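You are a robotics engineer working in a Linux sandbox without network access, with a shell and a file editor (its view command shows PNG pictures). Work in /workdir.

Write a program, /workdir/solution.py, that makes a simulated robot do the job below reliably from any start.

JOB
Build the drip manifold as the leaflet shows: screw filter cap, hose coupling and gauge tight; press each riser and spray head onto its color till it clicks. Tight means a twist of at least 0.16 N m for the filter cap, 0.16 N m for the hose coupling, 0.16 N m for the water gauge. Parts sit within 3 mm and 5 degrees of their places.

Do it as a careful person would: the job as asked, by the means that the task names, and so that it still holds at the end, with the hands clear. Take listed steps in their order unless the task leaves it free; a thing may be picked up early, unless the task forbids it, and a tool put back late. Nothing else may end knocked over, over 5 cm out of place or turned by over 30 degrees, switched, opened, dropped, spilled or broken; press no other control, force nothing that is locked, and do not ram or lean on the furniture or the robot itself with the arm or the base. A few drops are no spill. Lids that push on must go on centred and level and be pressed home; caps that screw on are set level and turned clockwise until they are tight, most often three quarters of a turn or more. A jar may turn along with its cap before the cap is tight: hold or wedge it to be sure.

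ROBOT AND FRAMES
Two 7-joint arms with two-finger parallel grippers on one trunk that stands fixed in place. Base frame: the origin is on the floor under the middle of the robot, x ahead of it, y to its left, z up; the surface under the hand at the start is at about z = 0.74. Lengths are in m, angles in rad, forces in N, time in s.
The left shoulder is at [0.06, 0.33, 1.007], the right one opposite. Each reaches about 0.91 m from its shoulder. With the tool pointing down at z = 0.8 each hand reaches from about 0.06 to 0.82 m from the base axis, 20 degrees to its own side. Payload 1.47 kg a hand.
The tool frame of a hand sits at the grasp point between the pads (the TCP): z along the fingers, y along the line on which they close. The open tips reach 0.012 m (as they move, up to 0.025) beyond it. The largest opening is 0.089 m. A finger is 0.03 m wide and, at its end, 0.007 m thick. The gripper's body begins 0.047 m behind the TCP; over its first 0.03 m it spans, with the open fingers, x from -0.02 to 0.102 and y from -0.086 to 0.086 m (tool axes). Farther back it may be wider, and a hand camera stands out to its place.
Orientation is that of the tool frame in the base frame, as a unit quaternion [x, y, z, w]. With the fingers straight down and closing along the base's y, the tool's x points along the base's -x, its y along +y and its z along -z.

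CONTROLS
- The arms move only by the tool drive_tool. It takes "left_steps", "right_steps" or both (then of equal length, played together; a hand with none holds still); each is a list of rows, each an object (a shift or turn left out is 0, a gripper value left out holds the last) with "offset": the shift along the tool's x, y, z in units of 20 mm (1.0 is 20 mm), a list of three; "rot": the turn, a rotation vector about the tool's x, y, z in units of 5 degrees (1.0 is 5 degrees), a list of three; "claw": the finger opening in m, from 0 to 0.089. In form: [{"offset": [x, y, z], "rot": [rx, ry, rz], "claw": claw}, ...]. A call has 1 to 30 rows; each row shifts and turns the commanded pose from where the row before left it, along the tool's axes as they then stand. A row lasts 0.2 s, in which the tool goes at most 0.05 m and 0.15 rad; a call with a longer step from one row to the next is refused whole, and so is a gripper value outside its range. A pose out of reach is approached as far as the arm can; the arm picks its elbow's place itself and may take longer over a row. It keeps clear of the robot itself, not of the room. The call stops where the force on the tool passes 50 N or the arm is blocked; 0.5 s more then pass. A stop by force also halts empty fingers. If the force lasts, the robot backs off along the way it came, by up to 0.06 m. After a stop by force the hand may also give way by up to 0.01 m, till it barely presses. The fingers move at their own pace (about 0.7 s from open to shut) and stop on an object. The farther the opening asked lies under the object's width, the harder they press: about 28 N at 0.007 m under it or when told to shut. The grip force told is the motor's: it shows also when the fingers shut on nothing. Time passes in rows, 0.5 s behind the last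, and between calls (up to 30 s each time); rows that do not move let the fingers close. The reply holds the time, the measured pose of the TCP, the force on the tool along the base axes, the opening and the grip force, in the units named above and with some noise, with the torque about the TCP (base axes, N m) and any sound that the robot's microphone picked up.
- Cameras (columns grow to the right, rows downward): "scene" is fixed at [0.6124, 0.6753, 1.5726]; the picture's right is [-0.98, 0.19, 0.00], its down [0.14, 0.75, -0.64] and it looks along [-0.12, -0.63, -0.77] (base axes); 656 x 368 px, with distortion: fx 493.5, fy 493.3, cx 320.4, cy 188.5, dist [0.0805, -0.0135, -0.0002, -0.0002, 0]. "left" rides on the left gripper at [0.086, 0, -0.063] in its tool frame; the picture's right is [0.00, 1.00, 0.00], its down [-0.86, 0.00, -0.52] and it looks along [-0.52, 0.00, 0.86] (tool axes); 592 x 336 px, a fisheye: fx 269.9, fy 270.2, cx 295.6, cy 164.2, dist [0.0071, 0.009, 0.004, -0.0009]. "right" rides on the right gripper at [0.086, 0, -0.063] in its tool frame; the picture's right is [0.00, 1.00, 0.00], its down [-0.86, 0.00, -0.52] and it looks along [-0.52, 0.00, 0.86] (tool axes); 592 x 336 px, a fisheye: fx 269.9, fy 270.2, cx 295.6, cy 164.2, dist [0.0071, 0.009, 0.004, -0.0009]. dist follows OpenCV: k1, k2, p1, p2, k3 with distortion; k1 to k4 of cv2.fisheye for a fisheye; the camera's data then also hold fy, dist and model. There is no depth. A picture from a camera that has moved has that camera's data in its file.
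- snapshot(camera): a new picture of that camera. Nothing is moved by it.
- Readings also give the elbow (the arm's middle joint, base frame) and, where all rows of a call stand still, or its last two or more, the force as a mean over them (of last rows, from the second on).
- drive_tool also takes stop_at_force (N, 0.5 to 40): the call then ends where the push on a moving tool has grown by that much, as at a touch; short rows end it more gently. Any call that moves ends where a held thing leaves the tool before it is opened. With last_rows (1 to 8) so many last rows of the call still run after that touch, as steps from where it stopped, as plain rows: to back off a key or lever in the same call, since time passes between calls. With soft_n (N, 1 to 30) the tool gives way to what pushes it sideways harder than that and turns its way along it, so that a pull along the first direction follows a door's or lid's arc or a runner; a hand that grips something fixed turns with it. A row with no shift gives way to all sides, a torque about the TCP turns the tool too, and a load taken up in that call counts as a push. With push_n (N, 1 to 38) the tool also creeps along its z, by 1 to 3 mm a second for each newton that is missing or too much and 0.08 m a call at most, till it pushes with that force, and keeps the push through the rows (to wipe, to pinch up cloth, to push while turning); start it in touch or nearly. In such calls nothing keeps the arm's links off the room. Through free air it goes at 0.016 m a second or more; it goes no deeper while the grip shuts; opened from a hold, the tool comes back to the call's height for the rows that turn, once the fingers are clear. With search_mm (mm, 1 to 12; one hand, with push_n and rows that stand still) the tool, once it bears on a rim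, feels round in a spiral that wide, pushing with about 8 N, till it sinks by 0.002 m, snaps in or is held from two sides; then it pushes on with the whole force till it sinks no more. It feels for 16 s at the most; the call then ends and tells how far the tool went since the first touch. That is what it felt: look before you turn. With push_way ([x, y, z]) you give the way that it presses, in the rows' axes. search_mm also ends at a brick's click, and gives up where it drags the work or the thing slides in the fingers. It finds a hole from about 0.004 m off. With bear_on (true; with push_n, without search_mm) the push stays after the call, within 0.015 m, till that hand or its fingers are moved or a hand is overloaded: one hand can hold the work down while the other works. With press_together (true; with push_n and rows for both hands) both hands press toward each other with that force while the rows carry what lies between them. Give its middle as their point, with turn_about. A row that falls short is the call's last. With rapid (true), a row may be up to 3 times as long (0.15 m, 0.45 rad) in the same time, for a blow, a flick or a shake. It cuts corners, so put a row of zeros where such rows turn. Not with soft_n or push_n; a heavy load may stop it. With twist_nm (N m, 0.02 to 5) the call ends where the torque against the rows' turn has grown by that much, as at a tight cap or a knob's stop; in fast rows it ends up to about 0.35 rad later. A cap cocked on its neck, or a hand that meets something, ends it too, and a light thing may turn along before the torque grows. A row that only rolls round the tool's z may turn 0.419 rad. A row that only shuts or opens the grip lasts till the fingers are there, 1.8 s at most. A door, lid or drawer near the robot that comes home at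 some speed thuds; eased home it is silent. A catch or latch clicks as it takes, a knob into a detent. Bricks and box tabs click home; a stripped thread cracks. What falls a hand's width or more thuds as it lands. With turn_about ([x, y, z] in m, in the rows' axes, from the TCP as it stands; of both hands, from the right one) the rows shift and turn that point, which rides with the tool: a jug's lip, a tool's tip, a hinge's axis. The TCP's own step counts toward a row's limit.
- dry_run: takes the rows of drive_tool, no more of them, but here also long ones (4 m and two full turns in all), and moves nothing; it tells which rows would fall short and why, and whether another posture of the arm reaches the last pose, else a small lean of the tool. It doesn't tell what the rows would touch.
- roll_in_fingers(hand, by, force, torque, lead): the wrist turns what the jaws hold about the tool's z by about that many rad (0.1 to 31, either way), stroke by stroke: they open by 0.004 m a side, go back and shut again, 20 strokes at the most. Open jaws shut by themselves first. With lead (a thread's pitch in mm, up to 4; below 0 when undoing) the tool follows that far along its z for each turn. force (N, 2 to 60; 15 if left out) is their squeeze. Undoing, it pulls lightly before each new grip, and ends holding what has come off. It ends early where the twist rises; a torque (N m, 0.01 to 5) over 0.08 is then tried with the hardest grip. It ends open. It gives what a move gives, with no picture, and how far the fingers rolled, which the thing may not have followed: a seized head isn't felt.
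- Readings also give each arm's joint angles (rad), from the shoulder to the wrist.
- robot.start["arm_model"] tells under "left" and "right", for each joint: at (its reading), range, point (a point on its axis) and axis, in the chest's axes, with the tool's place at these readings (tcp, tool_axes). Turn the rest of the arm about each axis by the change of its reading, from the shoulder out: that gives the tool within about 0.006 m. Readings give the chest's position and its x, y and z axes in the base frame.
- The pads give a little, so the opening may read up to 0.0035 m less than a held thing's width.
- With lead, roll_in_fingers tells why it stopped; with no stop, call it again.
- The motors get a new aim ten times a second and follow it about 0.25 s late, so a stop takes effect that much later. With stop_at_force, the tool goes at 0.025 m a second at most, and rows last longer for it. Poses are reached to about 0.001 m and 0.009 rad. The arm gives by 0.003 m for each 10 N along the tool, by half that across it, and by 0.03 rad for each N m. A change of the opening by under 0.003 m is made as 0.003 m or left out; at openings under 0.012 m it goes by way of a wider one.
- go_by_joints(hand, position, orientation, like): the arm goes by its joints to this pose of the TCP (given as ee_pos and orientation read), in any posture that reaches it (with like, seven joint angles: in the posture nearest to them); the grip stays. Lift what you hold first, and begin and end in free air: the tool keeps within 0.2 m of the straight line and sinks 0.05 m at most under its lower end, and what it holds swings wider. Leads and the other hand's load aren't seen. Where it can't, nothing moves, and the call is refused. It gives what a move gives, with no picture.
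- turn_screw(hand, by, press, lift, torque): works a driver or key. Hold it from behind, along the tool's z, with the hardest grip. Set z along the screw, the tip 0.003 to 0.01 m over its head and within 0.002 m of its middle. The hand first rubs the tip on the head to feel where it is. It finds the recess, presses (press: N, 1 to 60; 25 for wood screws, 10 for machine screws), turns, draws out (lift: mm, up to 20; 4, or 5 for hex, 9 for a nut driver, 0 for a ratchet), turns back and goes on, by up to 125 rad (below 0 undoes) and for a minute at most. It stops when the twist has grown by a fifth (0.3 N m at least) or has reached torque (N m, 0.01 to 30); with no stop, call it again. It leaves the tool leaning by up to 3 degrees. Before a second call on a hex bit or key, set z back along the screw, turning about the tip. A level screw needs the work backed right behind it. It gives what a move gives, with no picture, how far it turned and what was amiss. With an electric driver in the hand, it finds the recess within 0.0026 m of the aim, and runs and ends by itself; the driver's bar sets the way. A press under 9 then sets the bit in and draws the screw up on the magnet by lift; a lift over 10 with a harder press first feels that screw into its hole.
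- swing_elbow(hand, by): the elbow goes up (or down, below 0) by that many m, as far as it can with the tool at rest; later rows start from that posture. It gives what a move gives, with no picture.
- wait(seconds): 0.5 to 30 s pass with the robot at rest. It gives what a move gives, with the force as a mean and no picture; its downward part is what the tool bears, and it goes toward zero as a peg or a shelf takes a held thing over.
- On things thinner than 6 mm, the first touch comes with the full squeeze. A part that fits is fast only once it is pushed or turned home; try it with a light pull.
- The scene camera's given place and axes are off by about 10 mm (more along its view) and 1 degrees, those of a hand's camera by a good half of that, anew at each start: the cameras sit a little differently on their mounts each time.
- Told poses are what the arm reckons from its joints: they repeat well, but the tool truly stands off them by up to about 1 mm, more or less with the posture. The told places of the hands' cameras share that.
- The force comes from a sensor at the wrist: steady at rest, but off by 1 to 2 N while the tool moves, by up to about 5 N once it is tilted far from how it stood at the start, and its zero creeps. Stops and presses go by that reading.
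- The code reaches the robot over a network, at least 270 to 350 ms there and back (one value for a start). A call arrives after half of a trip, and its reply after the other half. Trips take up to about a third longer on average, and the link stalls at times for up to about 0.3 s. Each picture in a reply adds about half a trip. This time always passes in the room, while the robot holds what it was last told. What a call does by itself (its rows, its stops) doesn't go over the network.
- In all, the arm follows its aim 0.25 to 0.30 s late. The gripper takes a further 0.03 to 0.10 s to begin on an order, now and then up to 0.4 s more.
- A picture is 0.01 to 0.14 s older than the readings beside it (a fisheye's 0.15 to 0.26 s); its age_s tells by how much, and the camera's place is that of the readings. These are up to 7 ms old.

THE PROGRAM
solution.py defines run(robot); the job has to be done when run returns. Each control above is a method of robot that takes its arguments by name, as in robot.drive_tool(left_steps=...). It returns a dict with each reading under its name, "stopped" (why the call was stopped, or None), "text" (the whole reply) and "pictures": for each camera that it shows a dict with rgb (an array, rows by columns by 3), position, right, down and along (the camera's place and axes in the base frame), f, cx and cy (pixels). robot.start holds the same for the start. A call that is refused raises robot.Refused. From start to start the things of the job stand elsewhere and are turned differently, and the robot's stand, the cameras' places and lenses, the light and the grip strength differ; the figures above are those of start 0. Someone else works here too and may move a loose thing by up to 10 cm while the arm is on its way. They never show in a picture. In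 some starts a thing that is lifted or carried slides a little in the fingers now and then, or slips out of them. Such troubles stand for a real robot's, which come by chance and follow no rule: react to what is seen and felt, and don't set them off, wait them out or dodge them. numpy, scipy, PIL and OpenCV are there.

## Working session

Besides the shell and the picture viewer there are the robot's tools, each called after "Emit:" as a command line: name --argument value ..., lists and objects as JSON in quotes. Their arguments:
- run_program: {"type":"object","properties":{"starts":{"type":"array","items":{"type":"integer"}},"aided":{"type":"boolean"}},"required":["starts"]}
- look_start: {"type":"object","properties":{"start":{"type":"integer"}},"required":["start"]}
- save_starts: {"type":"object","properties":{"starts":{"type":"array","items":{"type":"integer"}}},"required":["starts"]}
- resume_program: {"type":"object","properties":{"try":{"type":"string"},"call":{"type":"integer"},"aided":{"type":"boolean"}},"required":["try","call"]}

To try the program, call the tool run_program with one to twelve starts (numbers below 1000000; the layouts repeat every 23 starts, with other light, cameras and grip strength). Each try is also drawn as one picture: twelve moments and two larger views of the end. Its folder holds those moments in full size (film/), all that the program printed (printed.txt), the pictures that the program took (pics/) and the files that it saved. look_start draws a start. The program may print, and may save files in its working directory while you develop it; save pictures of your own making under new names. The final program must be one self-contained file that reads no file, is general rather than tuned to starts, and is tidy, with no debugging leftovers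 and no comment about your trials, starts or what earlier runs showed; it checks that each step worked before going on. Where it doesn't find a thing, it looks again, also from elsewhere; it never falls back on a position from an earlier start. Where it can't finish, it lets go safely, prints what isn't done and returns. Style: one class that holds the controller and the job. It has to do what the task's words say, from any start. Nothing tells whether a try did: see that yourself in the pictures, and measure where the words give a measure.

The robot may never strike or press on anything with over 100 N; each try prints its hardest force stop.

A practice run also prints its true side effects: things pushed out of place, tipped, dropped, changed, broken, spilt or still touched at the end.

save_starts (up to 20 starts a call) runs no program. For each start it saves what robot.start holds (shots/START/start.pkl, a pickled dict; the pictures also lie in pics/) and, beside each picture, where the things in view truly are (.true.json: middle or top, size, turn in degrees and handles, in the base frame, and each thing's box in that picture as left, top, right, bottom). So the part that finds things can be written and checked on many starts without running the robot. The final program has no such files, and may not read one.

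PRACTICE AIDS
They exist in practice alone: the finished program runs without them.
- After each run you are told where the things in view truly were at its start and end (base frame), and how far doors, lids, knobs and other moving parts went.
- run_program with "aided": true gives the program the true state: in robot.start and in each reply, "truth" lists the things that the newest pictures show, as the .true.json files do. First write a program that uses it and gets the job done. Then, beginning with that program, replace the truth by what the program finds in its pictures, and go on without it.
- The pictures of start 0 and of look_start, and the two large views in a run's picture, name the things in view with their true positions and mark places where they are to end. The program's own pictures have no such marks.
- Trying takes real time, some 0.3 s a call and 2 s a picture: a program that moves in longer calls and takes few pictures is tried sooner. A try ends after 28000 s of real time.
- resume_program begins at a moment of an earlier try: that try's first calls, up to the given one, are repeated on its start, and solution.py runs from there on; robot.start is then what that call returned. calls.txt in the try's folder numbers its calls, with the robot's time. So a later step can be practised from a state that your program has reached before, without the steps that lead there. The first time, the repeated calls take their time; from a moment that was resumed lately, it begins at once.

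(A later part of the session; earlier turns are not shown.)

```bash
cd /workdir && cat src/f_job.py
```

```text
    # ------------------------------------------------------------ picking a part up

    def plans(self, part, maps, places):
        """For each hand: the holds, the ways to pick the part at the places, and the cost of setting it on."""
        holds, cost = holds_for(part, places[0])
        opening, seat = part.width + 11, self.over_port(part, part.seat)[None]
        for hand in HANDS:
            picks = self.grasps(hand, maps, places, holds, opening, 65, 15 if abs(places[0, 2, 2]) > 0.9 else 180)
            sets = self.grasps(hand, maps, seat, holds, part.width + 9, part.rim - part.seat + 25)
            yield Record(hand=hand, holds=holds, picks=picks, cost=picks.cost + cost, onward=sets.cost,
                         width=part.width, opening=opening)

    def makeshifts(self, part, maps):
        """Like plans, but for a part in a tight spot; they lead only to a better place.

        They have less room to spare, and may leave it to the closing fingers to turn the part square.
        """
        maps, middle = tightened(maps), middle_of(part, part.at)
        for width, holds, cost in makeshift_holds(part):
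            for skew, spare in ((0, 7), (-12, 10), (12, 10)):
                turned = pose(middle) @ about(Z, skew) @ pose(-middle) @ part.at
                for hand in HANDS:
                    picks = self.grasps(hand, maps, turned[None], holds, width + spare, 65, 10)
                    yield Record(hand=hand, holds=holds, picks=picks, cost=picks.cost + cost + spare,
                                 onward=np.full(picks.cost.shape, np.inf), width=width, opening=width + spare)

    def choose_pick(self, part):
        """The best way to pick the part, if any; one that cannot go on to its port counts as a long detour."""
        for clutter in (True, False):
            maps = self.relief(part, clutter)
            for plans in (self.plans(part, maps, part.at[None]), self.makeshifts(part, maps)):
                merit, k, plan = best_of((-cost, k, plan) for plan in plans
                                         for k, cost in enumerate((plan.cost + np.minimum(plan.onward, 7))[0]))
                if np.isfinite(merit):
                    return Record(part=part, hand=plan.hand, width=plan.width, opening=plan.opening, clutter=clutter,
                                  hold=plan.holds[k], tool=plan.picks.tools[0, k], joints=plan.picks.joints[0, k],
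                                  direct=plan.onward[0, k] < 7 and floor_under(part, part.at) < 30)
        return None

    def drag_out(self, part):
        """Draw a part that lies in too tight a spot toward the open table, under the shut fingertips."""
        maps, (touching, leaning), options = self.relief(part), touching_poses(), []
        line = apply(part.at, np.outer(np.linspace(0.2, 0.8, 4) * part.top, Z))
        tools, leaning = (pose(line + part.radius * Z)[:, None] @ touching).reshape(-1, 4, 4), np.tile(leaning, 4)
        for way in about(Z, np.arange(0, 360, 20))[:, :3, 0]:
            shifts = pose(np.outer((0, 12, 24, 36), way))
            rows, columns = cells_of(apply(shifts, line))
            merit = np.mean([maps[margin][rows, columns] == 0 for margin in (0, 2, 6, 16)])
            merit += grown(self.table, -24)[rows // 2, columns // 2].mean() + 0.1 * abs(way @ part.at[:3, 2])
            for hand in HANDS:
                joints, cost = self.choices(hand, tightened(maps), shifts[:, None] @ tools, 0, 45)
                cost = cost.max(0) + leaning
                options.append((40 * merit - cost.min(), hand, tools[cost.argmin()], joints[0, cost.argmin()], way))
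        merit, hand, tool, joints, way = best_of(options)
        part.state, self.close_ups = 'lost', []
        if not np.isfinite(merit) or abs(part.at[2, 2]) > 0.5:
            raise RuntimeError(f'there is no room to grasp the {part.name}')
        self.make_way_for(hand)
        self.travel(hand, maps, raised(tool, 45), joints, 0)
        self.move(hand, raised(tool, 6))
        if self.move(hand, raised(tool, -6), step=1.5, stop_at_force=3):
            bias, path = self.force(hand)[2], divided([self.tool(hand), pose(36 * way) @ self.tool(hand)], 3)
            self.drive(hand, [{}] * 3 + rows_along(path), push_n=4 + max(bias, 0), push_way=(-tool[2, :3]).tolist())
        self.lift(hand, 45)

    def sight(self, part, hand):
        """Look at the part from close by; the picture, if the part lay as expected.

        Where the close-ups of one place differ on which way round it lies, all of them together decide.
        """
        picture, expected, others = self.snapshot(hand), part.at, self.things(part)
        score, at = confirm(part, expected, picture, others)
        in_place = score > FAINT and length(middle_of(part, at) - middle_of(part, expected)) < 12
        self.close_ups = self.close_ups[-4:] + [picture] if in_place else []
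        if len(self.close_ups) > 1 and at[:3, 2] @ expected[:3, 2] < 0.96:
            kept, turned = (settle(part, way, self.close_ups, others) for way in (expected, at))
            at = right_way_up(part, turned[1] if turned[0] > kept[0] + 0.01 else kept[1], self.close_ups, others)
        unmoved = length(middle_of(part, at) - middle_of(part, expected)) < 7 and at[:3, 2] @ expected[:3, 2] > 0.96
        if score < (FAINT if unmoved else FOUND):
            read_paints(picture, moved(self.assembly(), self.manifold) + self.fixtures)
            part.state = 'lost'
            if self.spot(part, [picture], SURE):
                self.review([picture])
            raise RuntimeError(f'the {part.name} is not where it was')
        part.at = headed_like(expected, at) if unmoved else at
        return picture if unmoved else None

    def take_hold(self, way):
        """Shut the fingers, and draw back unless they find the width that is due."""
        if self.grip(way.hand, 0) or not -3 < self.opening(way.hand) - way.width < 3.5:
            self.grip(way.hand, way.opening)
            self.lift(way.hand, 50)
            raise RuntimeError(f'the fingers missed the {way.part.name}')

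    def pick(self, part):
        """Come down on the part, looking twice on the way, and lift it; or hold off if it has been moved."""
        way = self.choose_pick(part)
        if way is None:
            return self.drag_out(part)
        hand, grasp = way.hand, inverse(part.at) @ way.tool
        self.make_way_for(hand)
        self.travel(hand, self.relief(clutter=way.clutter), raised(way.tool, 65), way.joints, way.opening)
        for height in (24, 0):
            picture = self.sight(part, hand)
            if picture is None:
                return self.lift(hand, 0 if height else 40)
            if self.move(hand, raised(part.at @ grasp, height), picture.tool, step=10, stop_at_force=5):
                self.lift(hand, 50)
                raise RuntimeError(f'the fingers met something beside the {part.name}')
        self.close_ups = []
        self.take_hold(way)
        way.hold, way.opening = inverse(self.snapshot(hand).tool) @ part.at @ grasp @ way.hold, way.width + 6
        self.held, part.state, part.known = way, 'held', True
        self.lift(hand, 30)

    def check_hold(self, picture):
        """Follow the part if it has slid.

        The camera sees that well only across its line of sight, so both ways that look alike are tried.
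        """
        part, hold = self.held.part, self.held.hold
        sight = unit(middle_of(part, hold) - place_of(CAMERA))
        across, ends = np.cross(Y, sight), np.outer((0, part.top), Z)
        ways = np.array([3 * across, Y, 0.3 * sight])
        score, seen = refit_hold(part, hold, picture, ways)
        for by in (-8, 8, 14):
            other_score, other = refit_hold(part, pose(by * Z) @ hold, picture, ways)
            if other_score > max(score + 0.15, FOUND):
                score, seen = other_score, other
        shift = (middle_of(part, seen) - middle_of(part, hold)) * (score > 0.3)
        if score > 0.3 and np.abs((apply(seen, ends) - apply(hold, ends)) @ across).max() > 1.3:
            slide = shift @ across
            sideways, deeper = (refit_hold(part, pose(way * slide / (way @ across)) @ hold, picture,
                                           np.array([way, Y, 0.5 * sight])) for way in (X, Z))
            self.held.hold = deeper[1] if deeper[0] > sideways[0] + 0.05 * (slide < 0) else sideways[1]
        else:
            self.held.hold = pose(shift * Y) @ hold

    def choose_place(self, maps):
        """Where to put the held part so that it can be taken to its port; the hand's pose and joints there."""
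        held, part = self.held, self.held.part
        spots = pose(free_places(self.table, maps, 0.5 * part.top + 32, self.on_bench(part.port, -130, 0)))
        rests = [rest for rest in part.rests if floor_under(part, rest) < 1 and rest[2, 2] > -0.9]
        if part.at[2, 2] < -0.9:
            rests.append(resting(part.piece, 108))
        groups, options = [part.at[None]], []
        if len(spots):
            groups += [(spots[:, None] @ spins_of(rest, 30)).reshape(-1, 4, 4) for rest in rests]
        for places in groups:
            puts = [self.grasps(held.hand, maps, raised(places, drop), held.hold[None], held.opening, 60, 10)
                    for drop in (2, 9)]
            if any(np.isfinite(put.cost).any() for put in puts):
                onward = np.min([(plan.cost + plan.onward).min(1) for plan in self.plans(part, maps, places)], 0)
                for put, extra in zip(puts, (0, 10)):
                    cost = put.cost[:, 0] + np.minimum(onward, 30) + extra + 20 * (places is groups[0])
                    options += zip(-cost, places, put.tools[:, 0], put.joints[:, 0])
        if not options:
            raise RuntimeError(f'there is no room to put the {part.name} down')
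        return best_of(options)[1:]

    def put_down(self):
        """Put the held part on the table, to take it in a better hold."""
        maps, hand = self.relief(), self.held.hand
        place, tool, joints = self.choose_place(maps)
        self.travel(hand, maps, raised(tool, 60), joints)
        self.move(hand, raised(tool, 10))
        self.move(hand, raised(tool, -10), step=3, stop_at_force=3)
        self.release('loose', place, 60)

    def empty(self, hand, part):
        """Open the hand just above a free place, in case the part is caught in it."""
        maps = self.relief()
        spots = free_places(self.table, maps, 90, self.on_bench(0, -110, 0))
        way = self.grasps(hand, maps, pose(spots + 30 * Z), POINTING_DOWN[None], OPEN, 60)
        if not np.isfinite(way.cost).any():
            raise RuntimeError(f'there is no room to empty the {hand} hand')
        k = way.cost.argmin()
        self.make_way_for(hand)
        self.travel(hand, maps, raised(way.tools[k, 0], 60), way.joints[k, 0])
        self.move(hand, way.tools[k, 0], step=5, stop_at_force=3)
        self.grip(hand, OPEN)
        self.lift(hand, 60)
        part.at = pose(spots[k])

    def find_again(self, part):
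        """Find a lost part; one that slipped may also have lodged between the fingers."""
        hand, self.fumbled = self.fumbled, None
        if hand:
            self.lift(hand, 40)
            if self.opening(hand) < 2 and self.look_for(part):
                return
            self.empty(hand, part)
        if not self.look_for(part):
            raise RuntimeError(f'the {part.name} is nowhere to be seen')

    def release(self, state, at, rise):
        held, self.held = self.held, None
        held.part.state, held.part.at = state, at
        self.grip(held.hand, held.opening)
        self.lift(held.hand, rise)

    # ------------------------------------------------------------ setting a part on its port

    def foot(self):
        return place_of(self.tool(self.held.hand) @ self.held.hold)

    def set_on(self, part):
        """Carry the held part over its port, aim by the camera, lower it into its seat and let go."""
        held, hand = self.held, self.held.hand
        maps, rise = self.relief(), part.rim - part.seat + 25
        way = self.grasps(hand, maps, self.over_port(part, part.seat)[None], held.hold[None], held.opening, rise)
        if not held.direct or not np.isfinite(way.cost[0, 0]):
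            return self.put_down()
        self.travel(hand, maps, raised(way.tools[0, 0], rise), way.joints[0, 0])
        for offset in np.vstack([0 * X, 1.7 * about(Z, np.array([0, 180, 60, 240, 120, 300]))[:, :3, 0]]):
            for height in (5, 3.5) if not offset.any() else (4,):
                picture = self.snapshot(hand)
                self.check_hold(picture)
                if not self.check_manifold(picture):
                    return
                place = place_of(self.over_port(part, part.rim + height)) + offset
                goal = stood_on(picture.tool @ held.hold, place) @ inverse(held.hold)
                if gap(goal, picture.tool)[1] > 8:
                    return
                touched = self.move(hand, goal, picture.tool, step=8, stop_at_force=4)
                if touched:
                    break
            if not touched and self.sink(part):
                return self.release('set', self.over_port(part, max(self.foot()[2], part.home)), 55)
            self.lift(hand, max(part.rim - self.foot()[2], 0) + 20)
        self.lift(hand, 20)
        held.direct = False
        if part.piece is CAP:
            # Its two ends look alike, so it is likely the wrong way round.
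            held.hold, part.at = end_for_end(part, held.hold), end_for_end(part, part.at)
        raise RuntimeError(f'the {part.name} does not go onto its port')

    def sink(self, part):
        """Push the held part into its seat, harder once it has entered; tell whether it went in and not beside it."""
        hand = self.held.hand
        bias, self.clicked = self.force(hand)[2], False
        self.push_down(hand, 5, bias)
        for force, entered in part.pushes:
            if not self.clicked and part.home + 3 < self.foot()[2] < part.rim + entered:
                self.push_down(hand, force, bias)
        match, manifold = self.manifold_in(self.snapshot(hand))
        foot = place_of(inverse(manifold) @ pose(self.foot())) - part.port * X
        astray = length(foot[:2]) > 4 and match > self.poorest_match and not self.clicked
        return part.home - 6 < foot[2] < part.taken and not astray

    def inspect(self, part, hand):
        """Make sure from above that the part stands on its port."""
        picture = self.snapshot(hand)
        if not self.check_manifold(picture):
            raise RuntimeError('the manifold has moved')
        score, at = settle(part, part.at, [picture], self.things(part), (4, 2, 2), 2.0)
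        if score < 0.3 or length(place_of(at) - place_of(part.at)) > 6:
            part.state = 'lost'
            raise RuntimeError(f'the {part.name} is not on its port')
        if right_way_up(part, at, [picture], self.things(part))[2, 2] < 0:
            part.state, part.at = 'loose', end_for_end(part, self.over_port(part, part.rim))
            raise RuntimeError(f'the {part.name} is upside down')
        return picture

    # ------------------------------------------------------------ making a part fast

    def press(self, part):
        """Press the part home with the shut fingertips; if they sink too far, it is not there."""
        maps, (tools, leaning) = self.relief(part), touching_poses()

        def over_top(foot):
            return pose(place_of(self.over_port(part, foot + part.top))) @ tools

        options = []
        for hand in HANDS:
            joints, cost = self.choices(hand, maps, over_top(part.home), 0, 45)
            cost += leaning + (gap(self.tool(hand), part.at)[0] > 200)
            options.append((cost.min(), hand, cost.argmin(), joints[cost.argmin()]))
        cost, hand, k, joints = min(options, key=lambda option: option[0])
        if not np.isfinite(cost):
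            raise RuntimeError(f'there is no room to press the {part.name}')
        self.make_way_for(hand)
        self.travel(hand, self.relief(), over_top(part.home + 45)[k], joints, 40)
        picture = self.inspect(part, hand)
        self.grip(hand, 0)
        idle = self.force(hand)
        self.move(hand, over_top(part.at[2, 3] + 3)[k], picture.tool, step=10, stop_at_force=4)
        level = over_top(part.home + 3)[k, 2, 3]
        depth = self.bear_down(hand, idle, level)
        if self.tool(hand)[2, 3] < level - 10:
            part.state = 'lost'
        elif self.clicked and self.tool(hand)[2, 3] < level:
            part.state = 'done'
        self.lift(hand, 35 + depth)
        if part.state != 'done':
            raise RuntimeError(f'the {part.name} has not clicked')

    def bear_down(self, hand, idle, level):
        """Press in small steps till it has clicked below the level; tell how far the hand's aim went down.

        The arm bends under the load, so its aim is steered against any sideways drift or force.
        """
        start, aim, load = self.tool(hand), np.zeros(3), 0
        while load < 42 and aim[2] > -50 and not (self.clicked and self.tool(hand)[2, 3] < level):
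            step = 3 if load < 28 else 1.5
            stray = place_of(self.tool(hand) - start) - 0.25 * (self.force(hand) - idle) * (load > 2)
            aside = (aim - 0.8 * stray) * (1 + step / max(-aim[2], 9) * (load > 2))
            last, aim = aim, np.append(aside[:2], aim[2] - step)
            if self.drive(hand, rows_along(pose([last, aim]) @ start) + [{}]):
                break
            load = (self.force(hand) - idle)[2]
        return -aim[2]

    def choose_stroke(self, part):
        """The hand, hold, first pose and angle of the longest easy clockwise stroke round the part."""
        maps, options = self.relief(part), []
        spins = about(Z, -np.arange(0, 720, 10))
        for hand in HANDS:
            for slant in (0, -15, 15, -30, 30):
                hold = turning_hold(part, slant)
                tools = self.over_port(part, part.home) @ spins @ inverse(hold)
                joints, cost = self.choices(hand, maps, tools[:36], part.width + 9, part.seat - part.home + 25)
                joints, fine = np.tile(joints, (2, 1)), np.tile((cost < 5) & (np.abs(joints[:, 6]) < 2.7), 2)
                links = fine[:-1] & fine[1:] & (np.abs(np.diff(joints[:, 6])) < 0.6)
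                runs = [np.append(links[first:first + 30], False).argmin() for first in range(36)]
                first = np.argmax(runs)
                options.append((runs[first] - abs(slant) / 8, runs[first], Record(
                    part=part, hand=hand, width=part.width, opening=part.width + 9, hold=hold, direct=True,
                    spin=spins[first], joints=joints[first], angle=np.radians(10 * runs[first]))))
        _, steps, stroke = max(options, key=lambda option: option[0] + 100 * (option[1] >= 4))
        if steps < 4:
            raise RuntimeError(f'there is no room to turn the {part.name}')
        return stroke

    def turn(self, stroke, angle, **options):
        """Turn the hand clockwise round the part's axis; tell how far it went and if it was stopped."""
        count = int(abs(angle) / (0.3 if stroke.hold[2, 2] < -0.999 else 0.14)) + 1
        before = self.tool(stroke.hand)
        move = stroke.hold @ pose(turn=-angle / count * Z) @ inverse(stroke.hold)
        stopped = self.drive(stroke.hand, rows_along(np.array([np.eye(4), move])) * count, **options)
        went = -turn_of(self.tool(stroke.hand) @ inverse(before))[2]
        return (went + 0.3) % TURN - 0.3 if stopped else angle, stopped

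    def wind(self, part, stroke, resisting):
        """One stroke with the part gripped, in small steps once it resists; the angle, and if it still resists."""
        hand, went = stroke.hand, 0.0
        self.lift(hand, -part.pitch * stroke.angle / TURN)
        if not resisting:
            went, resisting = self.turn(stroke, stroke.angle, twist_nm=0.08)
        while resisting and went < stroke.angle and self.twist(hand) - stroke.idle < TIGHT + 0.03:
            went += self.turn(stroke, 0.06)[0]
            resisting = self.twist(hand) - stroke.idle > 0.04 or went < 0.3
        return went, resisting

    def screw(self, part):
        """Turn the part down stroke by stroke till it is tight; take it off again if it jams or never takes."""
        stroke = self.choose_stroke(part)
        hand = stroke.hand

        def first_pose(foot):
            return self.over_port(part, foot) @ stroke.spin @ inverse(stroke.hold)

        self.make_way_for(hand)
        self.travel(hand, self.relief(), first_pose(part.seat + 25), stroke.joints, stroke.opening)
        picture = self.inspect(part, hand)
        if self.move(hand, first_pose(part.at[2, 3]), picture.tool, step=10, stop_at_force=5):
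            self.lift(hand, 30)
            raise RuntimeError(f'the fingers met something beside the {part.name}')
        foot, turns, resisting = min(part.at[2, 3], part.seat), 0.0, False
        while True:
            stroke.idle = self.twist(hand)
            self.take_hold(stroke)
            went, resisting = self.wind(part, stroke, resisting)
            turns += went / TURN
            part.at = self.over_port(part, max(foot - part.pitch * turns, part.home))
            twist = self.twist(hand)
            self.grip(hand, stroke.opening)
            tight = twist - self.twist(hand) > TIGHT
            if tight or turns > 7:
                break
            self.turn(stroke, -went)
            self.move(hand, first_pose(part.at[2, 3]))
        if not tight or part.at[2, 3] > part.home + 3:
            self.take_off(part, stroke, went)
            raise RuntimeError(f'the {part.name} does not run down its thread')
        part.state = 'done'
        self.lift(hand, 45)

    def take_off(self, part, stroke, angle):
        """Turn the part back and lift it off its port; if the thread holds it, it is well on its way down."""
        self.take_hold(stroke)
        self.turn(stroke, -angle)
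        self.held, part.state = stroke, 'held'
        if self.move(stroke.hand, raised(self.tool(stroke.hand), 25), step=2, stop_at_force=3):
            self.release('set', self.over_port(part, part.home + 2), 45)

    # ------------------------------------------------------------ the job

    def advance(self, part):
        """Do the next step for the part."""
        if part.state == 'lost':
            self.find_again(part)
        elif part.state == 'loose':
            self.pick(part)
        elif part.state == 'held':
            self.set_on(part)
        elif part.pitch:
            self.screw(part)
        elif part.seat > part.home:
            self.press(part)
        else:
            self.inspect(part, min(HANDS, key=lambda hand: gap(self.tool(hand), part.at)[0]))
            part.state = 'done'

    def attempt(self, step, *arguments):
        """Try a step; tell whether it went through."""
        try:
            step(*arguments)
        except (RuntimeError, ValueError, self.robot.Refused) as setback:
            print(f'Setback: {setback}.')
            return False
        return True

    def fit(self, part):
        """Work on the part till it is fast, or for as long as there is hope; tell whether it is fast."""
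        patience = 80
        while part.state != 'done' and patience > 0:
            patience -= 1 if self.attempt(self.advance, part) else 4
        return part.state == 'done'

    def let_go(self):
        """Lower the held part onto whatever is under it, and open the fingers."""
        self.move(self.held.hand, raised(self.tool(self.held.hand), -400), step=5, stop_at_force=3)
        self.release('lost', None, 80)

    def build(self):
        """Fit the parts in their order as far as that goes, get the hands clear and tell how it stands."""
        if self.attempt(self.survey):
            all(self.fit(part) for part in self.parts)
        for step in (self.put_down, self.let_go):
            if self.held:
                self.attempt(step)
        for hand in HANDS if self.manifold is not None else ():
            self.attempt(self.park, hand)
        left = [part.name for part in self.parts if part.state != 'done']
        print('Not done: ' + ', '.join(left) + '.' if left else 'The manifold is built.')


def run(robot):
    Assembler(robot).build()
```

```bash
cd /workdir && cat src/e_motion.py
```

```text
# ---------------------------------------------------------------- the controller and the job

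FAINT, FOUND, SURE = 0.37, 0.45, 0.58
TIGHT = 0.2
TURN = 2 * np.pi
LOOKOUTS = {'left': ((-320, 60), (-100, -130), (-330, -40)), 'right': ((320, 60), (100, -130), (330, -40))}


class Assembler:
    """Drives the two arms and builds the manifold. A step that fails raises RuntimeError."""

    def __init__(self, robot):
        self.robot = robot
        self.state = robot.start
        self.arms = {hand: arm_from(robot.start, hand) for hand in HANDS}
        self.told_mounts = {hand: [] for hand in HANDS}
        self.mounts = {hand: np.eye(4) for hand in HANDS}
        self.parts = kit()
        self.manifold = None
        self.fixtures = []
        self.clutter = np.full(MAP_SIZE, 125, np.int16)
        self.table = None
        self.held = None
        self.fumbled = None
        self.close_ups = []
        self.clicked = False
        self.looks = 0
        self.poorest_match = 0.26

    # ------------------------------------------------------------ readings and calls

    def tool(self, hand):
        turn = Rotation.from_quat(self.state[hand + '_orientation']).as_rotvec()
        return pose(1000 * (self.state[hand + '_ee_pos'] - TABLE), turn)

    def joints(self, hand):
        """The joint angles; of the two sets that bend the shoulder alike, the one with less twist."""
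        joints = np.array(self.state[hand + '_joint angles'])
        if abs(joints[2]) > np.pi / 2 and abs(joints[0]) > np.pi / 2:
            joints[:3] = joints[:3] * (1, -1, 1) - np.pi * np.sign(joints[:3]) * (1, 0, 1)
        return joints

    def opening(self, hand):
        return 1000 * self.state[hand + '_width']

    def force(self, hand):
        return np.array(self.state[hand + '_wrist_force'])

    def twist(self, hand):
        return self.state[hand + '_torque'][2]

    def drive(self, hand, rows, **options):
        """Play the rows; tell why they were stopped, if they were."""
        for first in range(0, len(rows), 30):
            self.state = self.robot.drive_tool(**{hand + '_steps': rows[first:first + 30]}, **options)
            self.clicked |= any(line.startswith('heard') and ('snap' in line or 'click' in line)
                                for line in self.state['text'].splitlines())
            if self.state['stopped']:
                break
        if self.held and self.opening(self.held.hand) < 0.6 * self.held.width:
            part, self.held = self.held.part, None
            part.state, part.at, self.fumbled = 'lost', self.tool(hand), hand
            raise RuntimeError(f'the {part.name} slipped from the fingers')
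        return self.state['stopped']

    def move(self, hand, goal, start=None, step=45.0, **options):
        """Go straight to the goal and come to rest."""
        start = self.tool(hand) if start is None else start
        return self.drive(hand, rows_along(divided([start, goal], step)) + [{}], **options)

    def lift(self, hand, by):
        self.move(hand, raised(self.tool(hand), by), step=20)

    def grip(self, hand, opening):
        return self.drive(hand, [{'claw': min(opening, OPEN) / 1000}])

    def push_down(self, hand, force, bias):
        """Press straight down while giving way to the sides."""
        way = -self.tool(hand)[2, :3]
        self.drive(hand, [{}] * 6, push_n=float(np.clip(force + bias, 1, 38)), push_way=way.tolist(), soft_n=1)

    def picture_in(self, reply, hand):
        """The hand's picture, with the tool's pose as the camera's place tells it, which is steadier than a reading."""
        picture = picture_from(reply['pictures'][hand], hand)
        offset = inverse(self.tool(hand) @ CAMERA) @ picture.told
        self.told_mounts[hand].append([place_of(offset), turn_of(offset)])
        picture.tool = picture.told @ inverse(CAMERA @ pose(*np.median(self.told_mounts[hand], 0)))
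        picture.camera = picture.told @ self.mounts[hand]
        picture.fingers = moved(finger_shape(self.opening(hand)), picture.tool)
        return picture

    def snapshot(self, hand):
        return self.picture_in(self.robot.snapshot(camera=hand), hand)

    # ------------------------------------------------------------ what stands where

    def assembly(self):
        """The shape of the manifold with the parts that are fast on it, in its own axes."""
        return MANIFOLD + [moved([part.piece], pose((part.port, 0, part.home)))[0]
                           for part in self.parts if part.state == 'done']

    def loose_things(self, but=None):
        return self.fixtures + [moved([part.piece], part.at)[0] for part in self.parts
                                if part is not but and part.state in ('loose', 'set')]

    def things(self, but=None):
        return moved(self.assembly(), self.manifold) + self.loose_things(but)

    def relief(self, but=None, clutter=True):
        return widened(np.maximum(heights_of(self.things(but)), self.clutter * clutter))

    def over_port(self, part, height):
        return self.manifold @ pose((part.port, 0, height))

    # ------------------------------------------------------------ getting about

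    def crowding(self, maps, tools, opening):
        """A cost for how near the hand comes to things at each pose; inf where it would touch."""
        return (nearness(maps, apply(tools, finger_points(opening)), 2, 6, True)
                + nearness(maps, apply(tools, body_points(opening)), 6, 16))

    def postures(self, hand, maps, tools, headroom=0.0):
        """For each tool pose the best joint angles that also reach that much higher, and their cost."""
        arm, now = self.arms[hand], self.joints(hand)
        aim = place_of(tools) - arm.points[0]
        seeds = np.tile([[0, 0.3, 0, 1.7, 0, 1.2, 0], [0, 0.3, 0, 2.0, 1.9, 1.2, 0],
                         [0, 0.3, 0, 2.0, -1.9, 1.2, 0], [*now[:6], 0]], (len(tools), 1, 1))
        seeds[:, :3, 0] = np.arctan2(aim[:, 1], aim[:, 0])[:, None] * arm.axes[0, 2]
        goals = np.repeat(tools, 4, 0)
        joints, reached = backward(arm, goals, seeds.reshape(-1, 7))
        cost = nearness(maps, link_points(arm, joints), 56, 80)
        if headroom:
            joints, higher = backward(arm, raised(goals, headroom), joints, 8)
            reached &= higher
        strain = np.maximum(np.abs(joints - (0, 0.3, 0, 1.65, 0, 1.3, 0)) - (1.5, 0.7, 0.7, 0.85, 2.4, 0.8, 2.5), 0)
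        cost += 3 * strain.sum(1) + 0.15 * np.abs(joints - now).max(1) + np.where(reached, 0, np.inf)
        best = cost.reshape(-1, 4).argmin(1) + 4 * np.arange(len(tools))
        return joints[best], cost[best]

    def choices(self, hand, maps, tools, opening, headroom):
        """The joints above, and the cost of, every tool pose of an array."""
        flat = tools.reshape(-1, 4, 4)
        tips = apply(flat, grid((-15, 15), (-opening / 2 - 7, opening / 2 + 7), (fingertip(opening),)))
        joints, cost = np.zeros((len(flat), 7)), np.full(len(flat), np.inf)
        upright = np.flatnonzero((flat[:, 2, 2] < 0.2) & (tips[..., 2].min(1) > 0.5))
        for batch in np.array_split(upright, len(upright) // 500 + 1):
            cost[batch] = self.crowding(maps, flat[batch], opening)
            clear = batch[np.isfinite(cost[batch])]
            if len(clear):
                joints[clear], posture = self.postures(hand, maps, flat[clear], headroom)
                cost[clear] += posture
        return joints.reshape(*tools.shape[:-2], 7), cost.reshape(tools.shape[:-2])

    def grasps(self, hand, maps, places, holds, opening, headroom, step=15):
        """The best way round for the hand, for a part at each of the places in each of the holds."""
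        tools = places[:, None, None] @ about(Z, np.arange(0, 360, step)) @ inverse(holds)[:, None]
        joints, cost = self.choices(hand, maps, tools, opening, headroom)
        best = (*np.indices(cost.shape[:2]), cost.argmin(2))
        return Record(tools=tools[best], joints=joints[best], cost=cost[best])

    def routes(self, hand, maps, goal, joints):
        """Clear paths to the goal that follow an even change of the joints, the best first.

        A part is carried gently, and where there is room it rises on its way in from the table's edge.
        """
        arm, start, now = self.arms[hand], self.tool(hand), self.joints(hand)
        trial = forward(arm, np.linspace(now, joints, 13))[0]
        shifts, turns = gap(trial[:-1], trial[1:])
        along = np.linspace(now, joints, int(12 * max(shifts.max() / 43, turns.max() / 7.5)) + 2)
        direct = np.array([start, *forward(arm, along[1:-1])[0], goal])
        gone = np.cumsum([0, *length(np.diff(direct[:, :2, 3], axis=0))])
        solid = [finger_points(self.opening(hand)), body_points(self.opening(hand))]
        carrying = self.held and self.held.hand == hand
        if carrying:
            solid.append(apply(self.held.hold, convex_bits(self.held.part.piece)[:, ::2].reshape(-1, 3)))
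        found = []
        for level, sloping in grid((0, 80, 110, 140, 170, 200, 235, 270, 310, 350), (0, 1) if carrying else (0,)):
            rise = np.clip(level - direct[:, 2, 3], 0, gone if sloping else None)
            over, bent, reached = within_reach(arm, direct, along, rise)
            path = divided([start, *over, goal], 30 if carrying else 45)
            path = path[np.append(True, np.abs(np.diff(path, axis=0)).max((1, 2)) > 1e-6)]
            points = apply(divided([raised(start, rise[0]), *over, goal], 12, 0.07)[1:], np.vstack(solid))
            if not intrusion(maps, points, 2).any():
                cost = ((intrusion(maps, points, 16) > 0) + 5 * (intrusion(maps, points, 6) > 0)
                        + 1 * (points[..., 2].min(1) < 55)).sum()
                cost += 5 * (intrusion(maps, link_points(arm, bent), 56) > 0).sum()
                found.append((cost + level / 200 - 4 * sloping + 1000 * (not reached), path))
        return [path for _, path in sorted(found, key=lambda entry: entry[0])]

    def follow(self, hand, maps, goal, joints):
        """Go along the best clear path that the arm can do; tell whether there was one."""
        if np.abs(joints - self.joints(hand)).max() < 1.5 and np.less(gap(self.tool(hand), goal), (12, 12)).all():
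            return not self.move(hand, goal)
        for path in self.routes(hand, maps, goal, joints):
            coarse = path[np.unique(np.linspace(0, len(path) - 1, 31).round().astype(int))]
            if 'fall short' not in self.robot.dry_run(**{hand + '_steps': rows_along(coarse)})['text']:
                stopped = self.drive(hand, rows_along(path) + [{}])
                if stopped or np.greater(gap(self.tool(hand), goal), (10, 5)).any():
                    raise RuntimeError(f'the {hand} hand did not arrive ({stopped})')
                return True
        return False

    def travel(self, hand, maps, goal, joints, opening=None):
        """Take the hand through free air to the goal, if need be by a detour, and set the fingers' opening."""
        if opening is not None and opening < self.opening(hand) - 3:
            self.grip(hand, opening)
        if not self.follow(hand, maps, goal, joints):
            self.park(hand)
            self.set_opening(hand, opening)
            if not self.follow(hand, maps, goal, joints):
                raise RuntimeError(f'the {hand} hand has no clear way')
        self.set_opening(hand, opening)

    def set_opening(self, hand, opening):
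        if opening is not None and abs(opening - self.opening(hand)) > 1:
            self.grip(hand, opening)

    def park(self, hand):
        """Take the hand out to its own side, and undo any twist that its shoulder has gathered."""
        shoulder, maps = self.arms[hand].points[0], self.relief(clutter=self.table is None)
        goal = pose((shoulder[0] + 230, 1.45 * shoulder[1], 330)) @ about(Z, 90 * np.sign(shoulder[1])) @ POINTING_DOWN
        joints = self.postures(hand, maps, goal[None])[0][0]
        if gap(self.tool(hand), goal)[0] > 30 and not self.follow(hand, maps, goal, joints):
            raise RuntimeError(f'the {hand} hand has no clear way aside')
        if abs(self.state[hand + '_joint angles'][2]) > 1.6:
            self.state = self.robot.go_by_joints(
                hand=hand, position=(place_of(goal) / 1000 + TABLE).tolist(),
                orientation=Rotation.from_matrix(goal[:3, :3]).as_quat().tolist(), like=joints.tolist())

    def make_way_for(self, hand):
        self.park(HANDS[1 - HANDS.index(hand)])

    # ------------------------------------------------------------ looking

    def view(self, hand, target, distance, yaw=None, pitch=10):
        """Pictures, one or none, of the target from about this distance and direction."""
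        self.make_way_for(hand)
        maps = self.relief()
        angles = grid(np.arange(0, 360, 15), (-20, -10, 0, 10, 20, 30, 40))
        tools = about(Z, angles[:, 0]) @ POINTING_DOWN @ about(Y, angles[:, 1])
        tools = pose(target - place_of(tools @ CAMERA @ pose(distance * Z))) @ tools
        sight = target + np.linspace(0.3, 1, 30)[:, None] * (place_of(tools @ CAMERA) - target)[:, None]
        solid = apply(tools, np.vstack([finger_points(OPEN), body_points(OPEN)]))
        joints, cost = self.postures(hand, maps, tools)
        cost += np.abs(angles[:, 1] - pitch) / 15
        if yaw is not None:
            cost += np.abs((angles[:, 0] - yaw + 180) % 360 - 180) / 15
        cost[(intrusion(maps, sight, 0) > 0) | (intrusion(maps, solid, 16) > 0)] = np.inf
        for k in np.argsort(cost)[:min(3, np.isfinite(cost).sum())]:
            try:
                self.travel(hand, maps, tools[k], joints[k])
                return [self.snapshot(hand)]
            except RuntimeError as setback:
                print(f'Trying another viewpoint: {setback}.')
        return []

    def nearest_hand(self, place):
        return min(HANDS, key=lambda hand: length(self.arms[hand].points[0] - place))

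    def on_bench(self, x, y, height):
        return place_of(self.manifold @ pose((x, y, height)))

    def locate(self, pictures, least):
        """Fit the manifold and the cameras' mounts to the pictures; keep them, and tell so, if they match."""
        for picture in pictures:
            picture.camera = picture.told
            read_paints(picture)
        guesses = rough_manifold(pictures) @ pose(grid((-9, 0, 9), (-9, 0, 9), (0,)))
        score, manifold, mounts = best_of(calibrate(pictures, guess) for guess in guesses)
        if score > least:
            self.manifold, self.mounts = manifold, mounts
        return score > least

    def prepare(self, pictures, in_the_way=()):
        for picture in pictures:
            picture.camera = picture.told @ self.mounts[picture.hand]
            read_paints(picture, in_the_way)

    def find_manifold(self):
        """Find the manifold from where the hands stand, else from higher up and other sides."""
        pictures = [self.picture_in(self.state, hand) for hand in HANDS]
        for shift, turn in (((60, 0, 70), 40), ((60, 0, 0), 50), ((-120, 60, 0), 45), (None, None)):
            if self.locate(pictures, FAINT):
                return pictures
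            for hand, side in zip(HANDS, (1, -1)) if shift else ():
                tool = self.tool(hand)
                self.move(hand, pose(place_of(tool) + np.multiply(shift, (1, side, 1)))
                          @ about(Z, side * turn) @ pose(-place_of(tool)) @ tool)
                pictures.append(self.snapshot(hand))
        raise RuntimeError('the manifold is nowhere to be seen')

    def tour(self):
        """Pictures of the manifold from close by and of the bench round it, by each hand."""
        pictures = []
        for hand, side, middle in zip(HANDS, (1, -1), (-20, 70)):
            close = self.on_bench(middle, 0, 85)
            far = [self.on_bench(x, y, 130) for x, y in LOOKOUTS[hand]]
            for target, distance, yaw, pitch in ((close, 180, 15, 0), (far[0], 200, 45, 10), (close, 170, 90, 20),
                                                 (far[1], 220, 90, 25), (far[2], 200, 135, 15),
                                                 (close, 180, 180, 25), (close, 180, 255, 5)):
                pictures += self.view(hand, target, distance, side * yaw, pitch)
        return pictures

    def survey(self):
        """Look at the bench from many sides: this tells how the cameras sit and where all things are."""
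        pictures = self.find_manifold()
        self.prepare(pictures)
        self.fixtures = leaflets(pictures, self.manifold)
        for _ in range(3):
            closer = self.tour()
            if self.locate(closer, FOUND):
                break
        else:
            raise RuntimeError('the pictures of the manifold do not agree')
        pictures += closer
        self.prepare(pictures)
        self.fixtures = leaflets(pictures, self.manifold)
        self.prepare(pictures, self.things())
        self.table = table_and_clutter(pictures, self.things())[0]
        for part in self.parts:
            self.spot(part, pictures)
        self.fixtures += blocks(pictures, self.parts, self.things())
        self.clutter = table_and_clutter(pictures, self.things())[1]

    def spot(self, part, pictures, least=FOUND):
        """Search the pictures for the part, on the table or else on the board; tell whether it is there.

        What lay on the table while the part was known to be elsewhere is not the part.
        """
        others = self.things(part)
        ground = heights_of(others)[::2, ::2]
        strangers = grown(grown(self.clutter[::2, ::2] > 0, -4), 20) & part.known
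        in_reach = np.any([length(SPOTS - arm.points[0]) < 900 for arm in self.arms.values()], 0)
        on_table = grown(grown(self.table, 68), -52) & in_reach & ~strangers
        score, at = search(part, pictures, others, (ground < 20) & on_table)
        if score < SURE:
            match, lying = search(part, pictures, others, (16 < ground) & (ground < 20), 18)
            # The tag of its own colour looks much like a spray head.
            on_tag = match and length(middle_of(part, lying) - self.on_bench(part.port, -32, 26)) < 20
            score, at = best_of([(score, at), (match * (0.8 if on_tag else 1), lying)])
        if score > least:
            part.state, part.at, part.known = 'loose', at, part.known or score > SURE
        return score > least

    def look_for(self, part):
        """Look for a lost part, first round where it last was, then all over the bench; tell if it is found."""
        targets = [self.on_bench(x, y, 130) for x, y in [(0, 0), *LOOKOUTS['left'], *LOOKOUTS['right']]]
        if part.at is not None:
            last = place_of(part.at) * (1, 1, 0) + 130 * Z
            targets = [last, last] + sorted(targets, key=lambda target: length(target - last))
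        pictures = []
        for target in targets:
            hand, self.looks = self.nearest_hand(target), self.looks + 1
            for picture in self.view(hand, target, 190, (20 + self.looks * 97 % 200) * (1 if hand == 'left' else -1)):
                read_paints(picture, moved(self.assembly(), self.manifold) + self.fixtures)
                pictures.append(picture)
                score, at = on_port(part, self.over_port(part, 0), pictures, self.things(part))
                if score > SURE:
                    part.state, part.at = 'set' if at[2, 2] > 0.99 else 'loose', at
                    return True
                if self.spot(part, pictures, SURE):
                    self.review(pictures)
                    return True
        return self.spot(part, pictures)

    def review(self, pictures):
        """Search anew for any loose part that the pictures no longer show in its place."""
        for part in self.parts:
            if part.state == 'loose':
                others = self.things(part)
                showing = [picture for picture in pictures if sees(picture, middle_of(part, part.at), others)]
                if showing and settle(part, part.at, showing, others)[0] < 0.25:
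                    self.spot(part, pictures)

    def manifold_in(self, picture):
        """The score and pose of the manifold near the place where it was."""
        held = moved([self.held.part.piece], picture.tool @ self.held.hold) if self.held else []
        return refit(self.assembly(), self.manifold, [picture], self.loose_things() + held)

    def check_manifold(self, picture):
        """Follow the manifold, which may have slid; tell whether the picture showed it near its place.

        If not, the hand goes to look from above. Where that shows it unmoved, such a poor match is let pass in future.
        """
        match, at = self.manifold_in(picture)
        near = match >= self.poorest_match
        if not near:
            pictures = [picture] + self.view(picture.hand, self.on_bench(0, 0, 130), 220)
            self.prepare(pictures)
            score, at = best_of(refit(self.assembly(), guess, pictures[-1:], ())
                                for guess in (self.manifold, rough_manifold(pictures)))
            if score < 0.3:
                raise RuntimeError('the manifold is not where it was')
            if gap(at, self.manifold)[0] < 6:
                self.poorest_match = 0.7 * match
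        for part in self.parts:
            if part.state == 'set':
                part.at = at @ inverse(self.manifold) @ part.at
        self.manifold = at
        return near
```

```bash
cd /workdir && ls runs | tail -15; ls runs/047*207* | head; cat runs/047*207*/printed.txt | head -30; cat dev/debug.py; cat dev/until.py; cat mk.sh
```

```text
044_start65
045_start76
046_start76
047_start200
047_start201
047_start202
047_start203
047_start204
047_start205
047_start206
047_start207
047_start208
047_start209
047_start210
047_start211
calls.txt
film
film.png
pics
printed.txt
solution.py
Setback: the red spray head has not clicked.
Setback: the red spray head has not clicked.
Setback: the red spray head has not clicked.
Setback: the red spray head has not clicked.
Setback: the red spray head has not clicked.
Setback: the red spray head has not clicked.
Setback: the red spray head has not clicked.
Setback: the red spray head has not clicked.
Setback: the red spray head has not clicked.
Setback: the red spray head has not clicked.
Setback: the red spray head has not clicked.
Setback: the red spray head has not clicked.
Setback: the red spray head has not clicked.
Setback: the red spray head has not clicked.
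Setback: the red spray head has not clicked.
Setback: the red spray head has not clicked.
Setback: the red spray head has not clicked.
Setback: the red spray head has not clicked.
Setback: the red spray head has not clicked.
Setback: the red spray head has not clicked.
Not done: red spray head, yellow spray head, green spray head, blue spray head.


# ======== development only
import resource, builtins, time, pickle, traceback
_log=open('log.txt','w')
def print(*a,**k): builtins.print(*a,**k,file=_log,flush=True)
np.set_printoptions(linewidth=220,suppress=True,precision=2)
_R=Record(n=0,A=None,T={},part=None)
def _c(t): return (1000*(np.array(t['centre'])-TABLE)).round(1)
def _d(a,b):
    m=inverse(a)@b; return np.r_[place_of(m),np.degrees(turn_of(m))]
def _wrap(name,fmt):
    f=globals()[name]
    def g(*a,**k):
        r=f(*a,**k); print('     ',name,*fmt(a,r)); return r
    globals()[name]=g
_wrap('search',lambda a,r:(a[0].name,'%.2f'%r[0],None if r[1] is None else (middle_of(a[0],r[1]),r[1][:3,2])))
_wrap('confirm',lambda a,r:('%.2f'%r[0],middle_of(a[0],r[1]),'moved',middle_of(a[0],r[1])-middle_of(a[0],a[1]),'axis',r[1][:3,2],round(a[1][:3,2]@r[1][:3,2],3)))
_wrap('refit',lambda a,r:('%.2f'%r[0],_d(a[1],r[1])[[0,1,2,5]],'at',r[1][:2,3],'%.2f'%np.degrees(turn_of(r[1])[2])))
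_rh=refit_hold
def refit_hold(*a): r=_rh(*a); _R.H.append(r); return r
class Proxy:
    def __init__(s,r): s.r=r; s.start=r.start; s.Refused=r.Refused
    def __getattr__(s,name):
        def f(**k):
            _R.n+=1; r=getattr(s.r,name)(**k)
            if name=='dry_run' and 'fall short' in r['text']: print(_R.n,'dry_run',r['text'][:400].replace('\n',' '))
            elif name=='snapshot':
                T={t['name']:t for t in r.get('truth',())}; _R.T.update(T); _R.now=T; m=T.get('drip manifold'); t=_R.part and T.get(_R.part.name)
                print(_R.n,'snapshot',k['camera'],*(['TRUE man',_c(m)[:2],m['yaw']] if m else []),*(['TRUE part',_c(t),t['yaw'],t['tilt']] if t else []))
            elif name!='dry_run':
                h=k.get('hand') or [x for x in HANDS if x+'_steps' in k][0]
                extra=[l for l in r['text'].split('\n') if l and not l.startswith(('left','right','chest','time','stops so far'))]
                print(_R.n,h[0],len(k.get(h+'_steps',())),{a:(round(b,2) if isinstance(b,float) else b) for a,b in k.items() if 'steps' not in a and a not in('push_way','soft_n')} or '','t',r['time'],(1000*(r[h+'_ee_pos']-TABLE)).round(1),'F',np.array(r[h+'_wrist_force']),'T',np.array(r[h+'_torque']),'w %.1f'%(1000*r[h+'_width']),'q',np.array(r[h+'_joint angles']) if len(k.get(h+'_steps',()))>8 else r[h+'_joint angles'][6],extra or '')
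            return r
        return f
class Debug(Assembler):
    def advance(s,part):
        _R.part=part
        print('==',part.name,part.state,'call',_R.n,'t',s.state['time'],'cpu %.0f'%time.process_time())
        pickle.dump({k:v for k,v in vars(s).items() if k not in('robot','state','table','clutter','survey','fit','close_ups')},open('state_%03d.pkl'%_R.n,'wb'))
        return Assembler.advance(s,part)
    def locate(s,P,G):
        r=Assembler.locate(s,P,G); print('      calibrate',r,len(P),r and place_of(s.manifold),*(_d(np.eye(4),m) for m in s.mounts.values())); return r
    def survey(s):
        Assembler.survey(s); print('      told mounts',*(np.median(v,0)*[[1],[57.3]] for v in s.told_mounts.values())); pickle.dump((np.packbits(s.table),np.packbits(s.clutter>0)),open('maps.pkl','wb'))
    def snapshot(s,hand):
        p=Assembler.snapshot(s,hand)
        pickle.dump(dict(opening=s.opening(hand),tool=p.tool,camera=p.camera,manifold=s.manifold,held=s.held and (s.held.part.name,s.held.hold),parts={q.name:(q.state,q.at) for q in s.parts}),open('snap_%03d.pkl'%_R.n,'wb'))
        return p
    def check_hold(s,p):
        h=s.held; part=h.part; old=h.hold; _R.H=[]; Assembler.check_hold(s,p); t=_R.now.get(part.name)
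        print('      hold',np.array([e[0] for e in _R.H]),middle_of(part,h.hold)-middle_of(part,old),'%.1f'%np.degrees(turn_of(h.hold@inverse(old)))[1],'SLID' if len(_R.H)>4 else '',*(['true-old',apply(inverse(p.tool),_c(t)[None])[0]-middle_of(part,old),'tilt %.0f'%np.degrees(np.arccos(min(1,(p.tool@old)[2,2]))),t['tilt']] if t else []))
    def choose_pick(s,part):
        w=Assembler.choose_pick(s,part); w and print('   pick',w.hand,'width',w.width,round(w.opening-w.width),'slant',round(np.degrees(np.arctan2(w.hold[0,2],-w.hold[2,2]))),'direct',w.direct,'clutter',w.clutter,'z',w.tool[:3,2],w.joints); return w
    def choose_stroke(s,part):
        w=Assembler.choose_stroke(s,part); print('   stroke',w.hand,'slant',round(np.degrees(np.arctan2(w.hold[0,2],-w.hold[2,2]))),'angle %.2f'%w.angle,w.joints); return w
    def choose_place(s,maps):
        r=Assembler.choose_place(s,maps); print('   place',middle_of(s.held.part,r[0]),r[0][:3,2],'z',r[1][:3,2]); return r
    def push_down(s,hand,force,bias):
        Assembler.push_down(s,hand,force,bias)
        if s.held: p=s.held.part; print('      foot',place_of(inverse(s.over_port(p,p.rim))@pose(s.foot())),'tilt %.1f'%np.degrees(np.arccos(min(1,(s.tool(hand)@s.held.hold)[2,2]))))
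def run(robot):
    _R.A=A=Debug(Proxy(robot))
    try:
        if RESUME:
            vars(A).update(pickle.load(open(RESUME+'/state_%03d.pkl'%CALL,'rb'))); t,c=pickle.load(open(RESUME+'/maps.pkl','rb')); _R.n=CALL
            for old,new in zip(A.parts,kit()): vars(old).update({k:v for k,v in vars(new).items() if k not in('state','at','known')})
            A.table=np.unpackbits(t)[:SPOTS[...,0].size].reshape(SPOTS.shape[:2])>0; A.clutter=np.int16(55)*np.unpackbits(c).reshape(MAP_SIZE); A.survey=lambda:pickle.dump((t,c),open('maps.pkl','wb'))
            pass
        A.build()
    except Exception: print(traceback.format_exc())
    print('END t',A.state['time'],'cpu %.0f'%time.process_time(),'rss',resource.getrusage(0).ru_maxrss//1024)
    builtins.print(''.join(l for l in open('log.txt') if l.startswith(('Giving','Not done','The mani','END','Traceback')))[-300:])

_fit=Debug.fit
def _f(s,part):
    r=_fit(s,part); return r and part.name!=UNTIL
Debug.fit=_f
#!/bin/bash
# mk.sh [final | RUN CALL]
cd /workdir
cat src/a_geometry.py src/b_shapes.py src/b2_parts.py src/c_vision.py src/d_finding.py src/e_motion.py src/f_job.py > core.py
if [ "$1" = final ]; then cp core.py solution.py; else
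 { cat core.py; if [ -n "$1" ]; then echo "RESUME,CALL='$(ls -d /workdir/runs/$1*|head -1)',$2"; else echo "RESUME=None"; fi; cat dev/debug.py; [ -n "$3" ] && cat dev/$3.py; } > solution.py; fi
python3 -m py_compile solution.py && wc -l core.py
```

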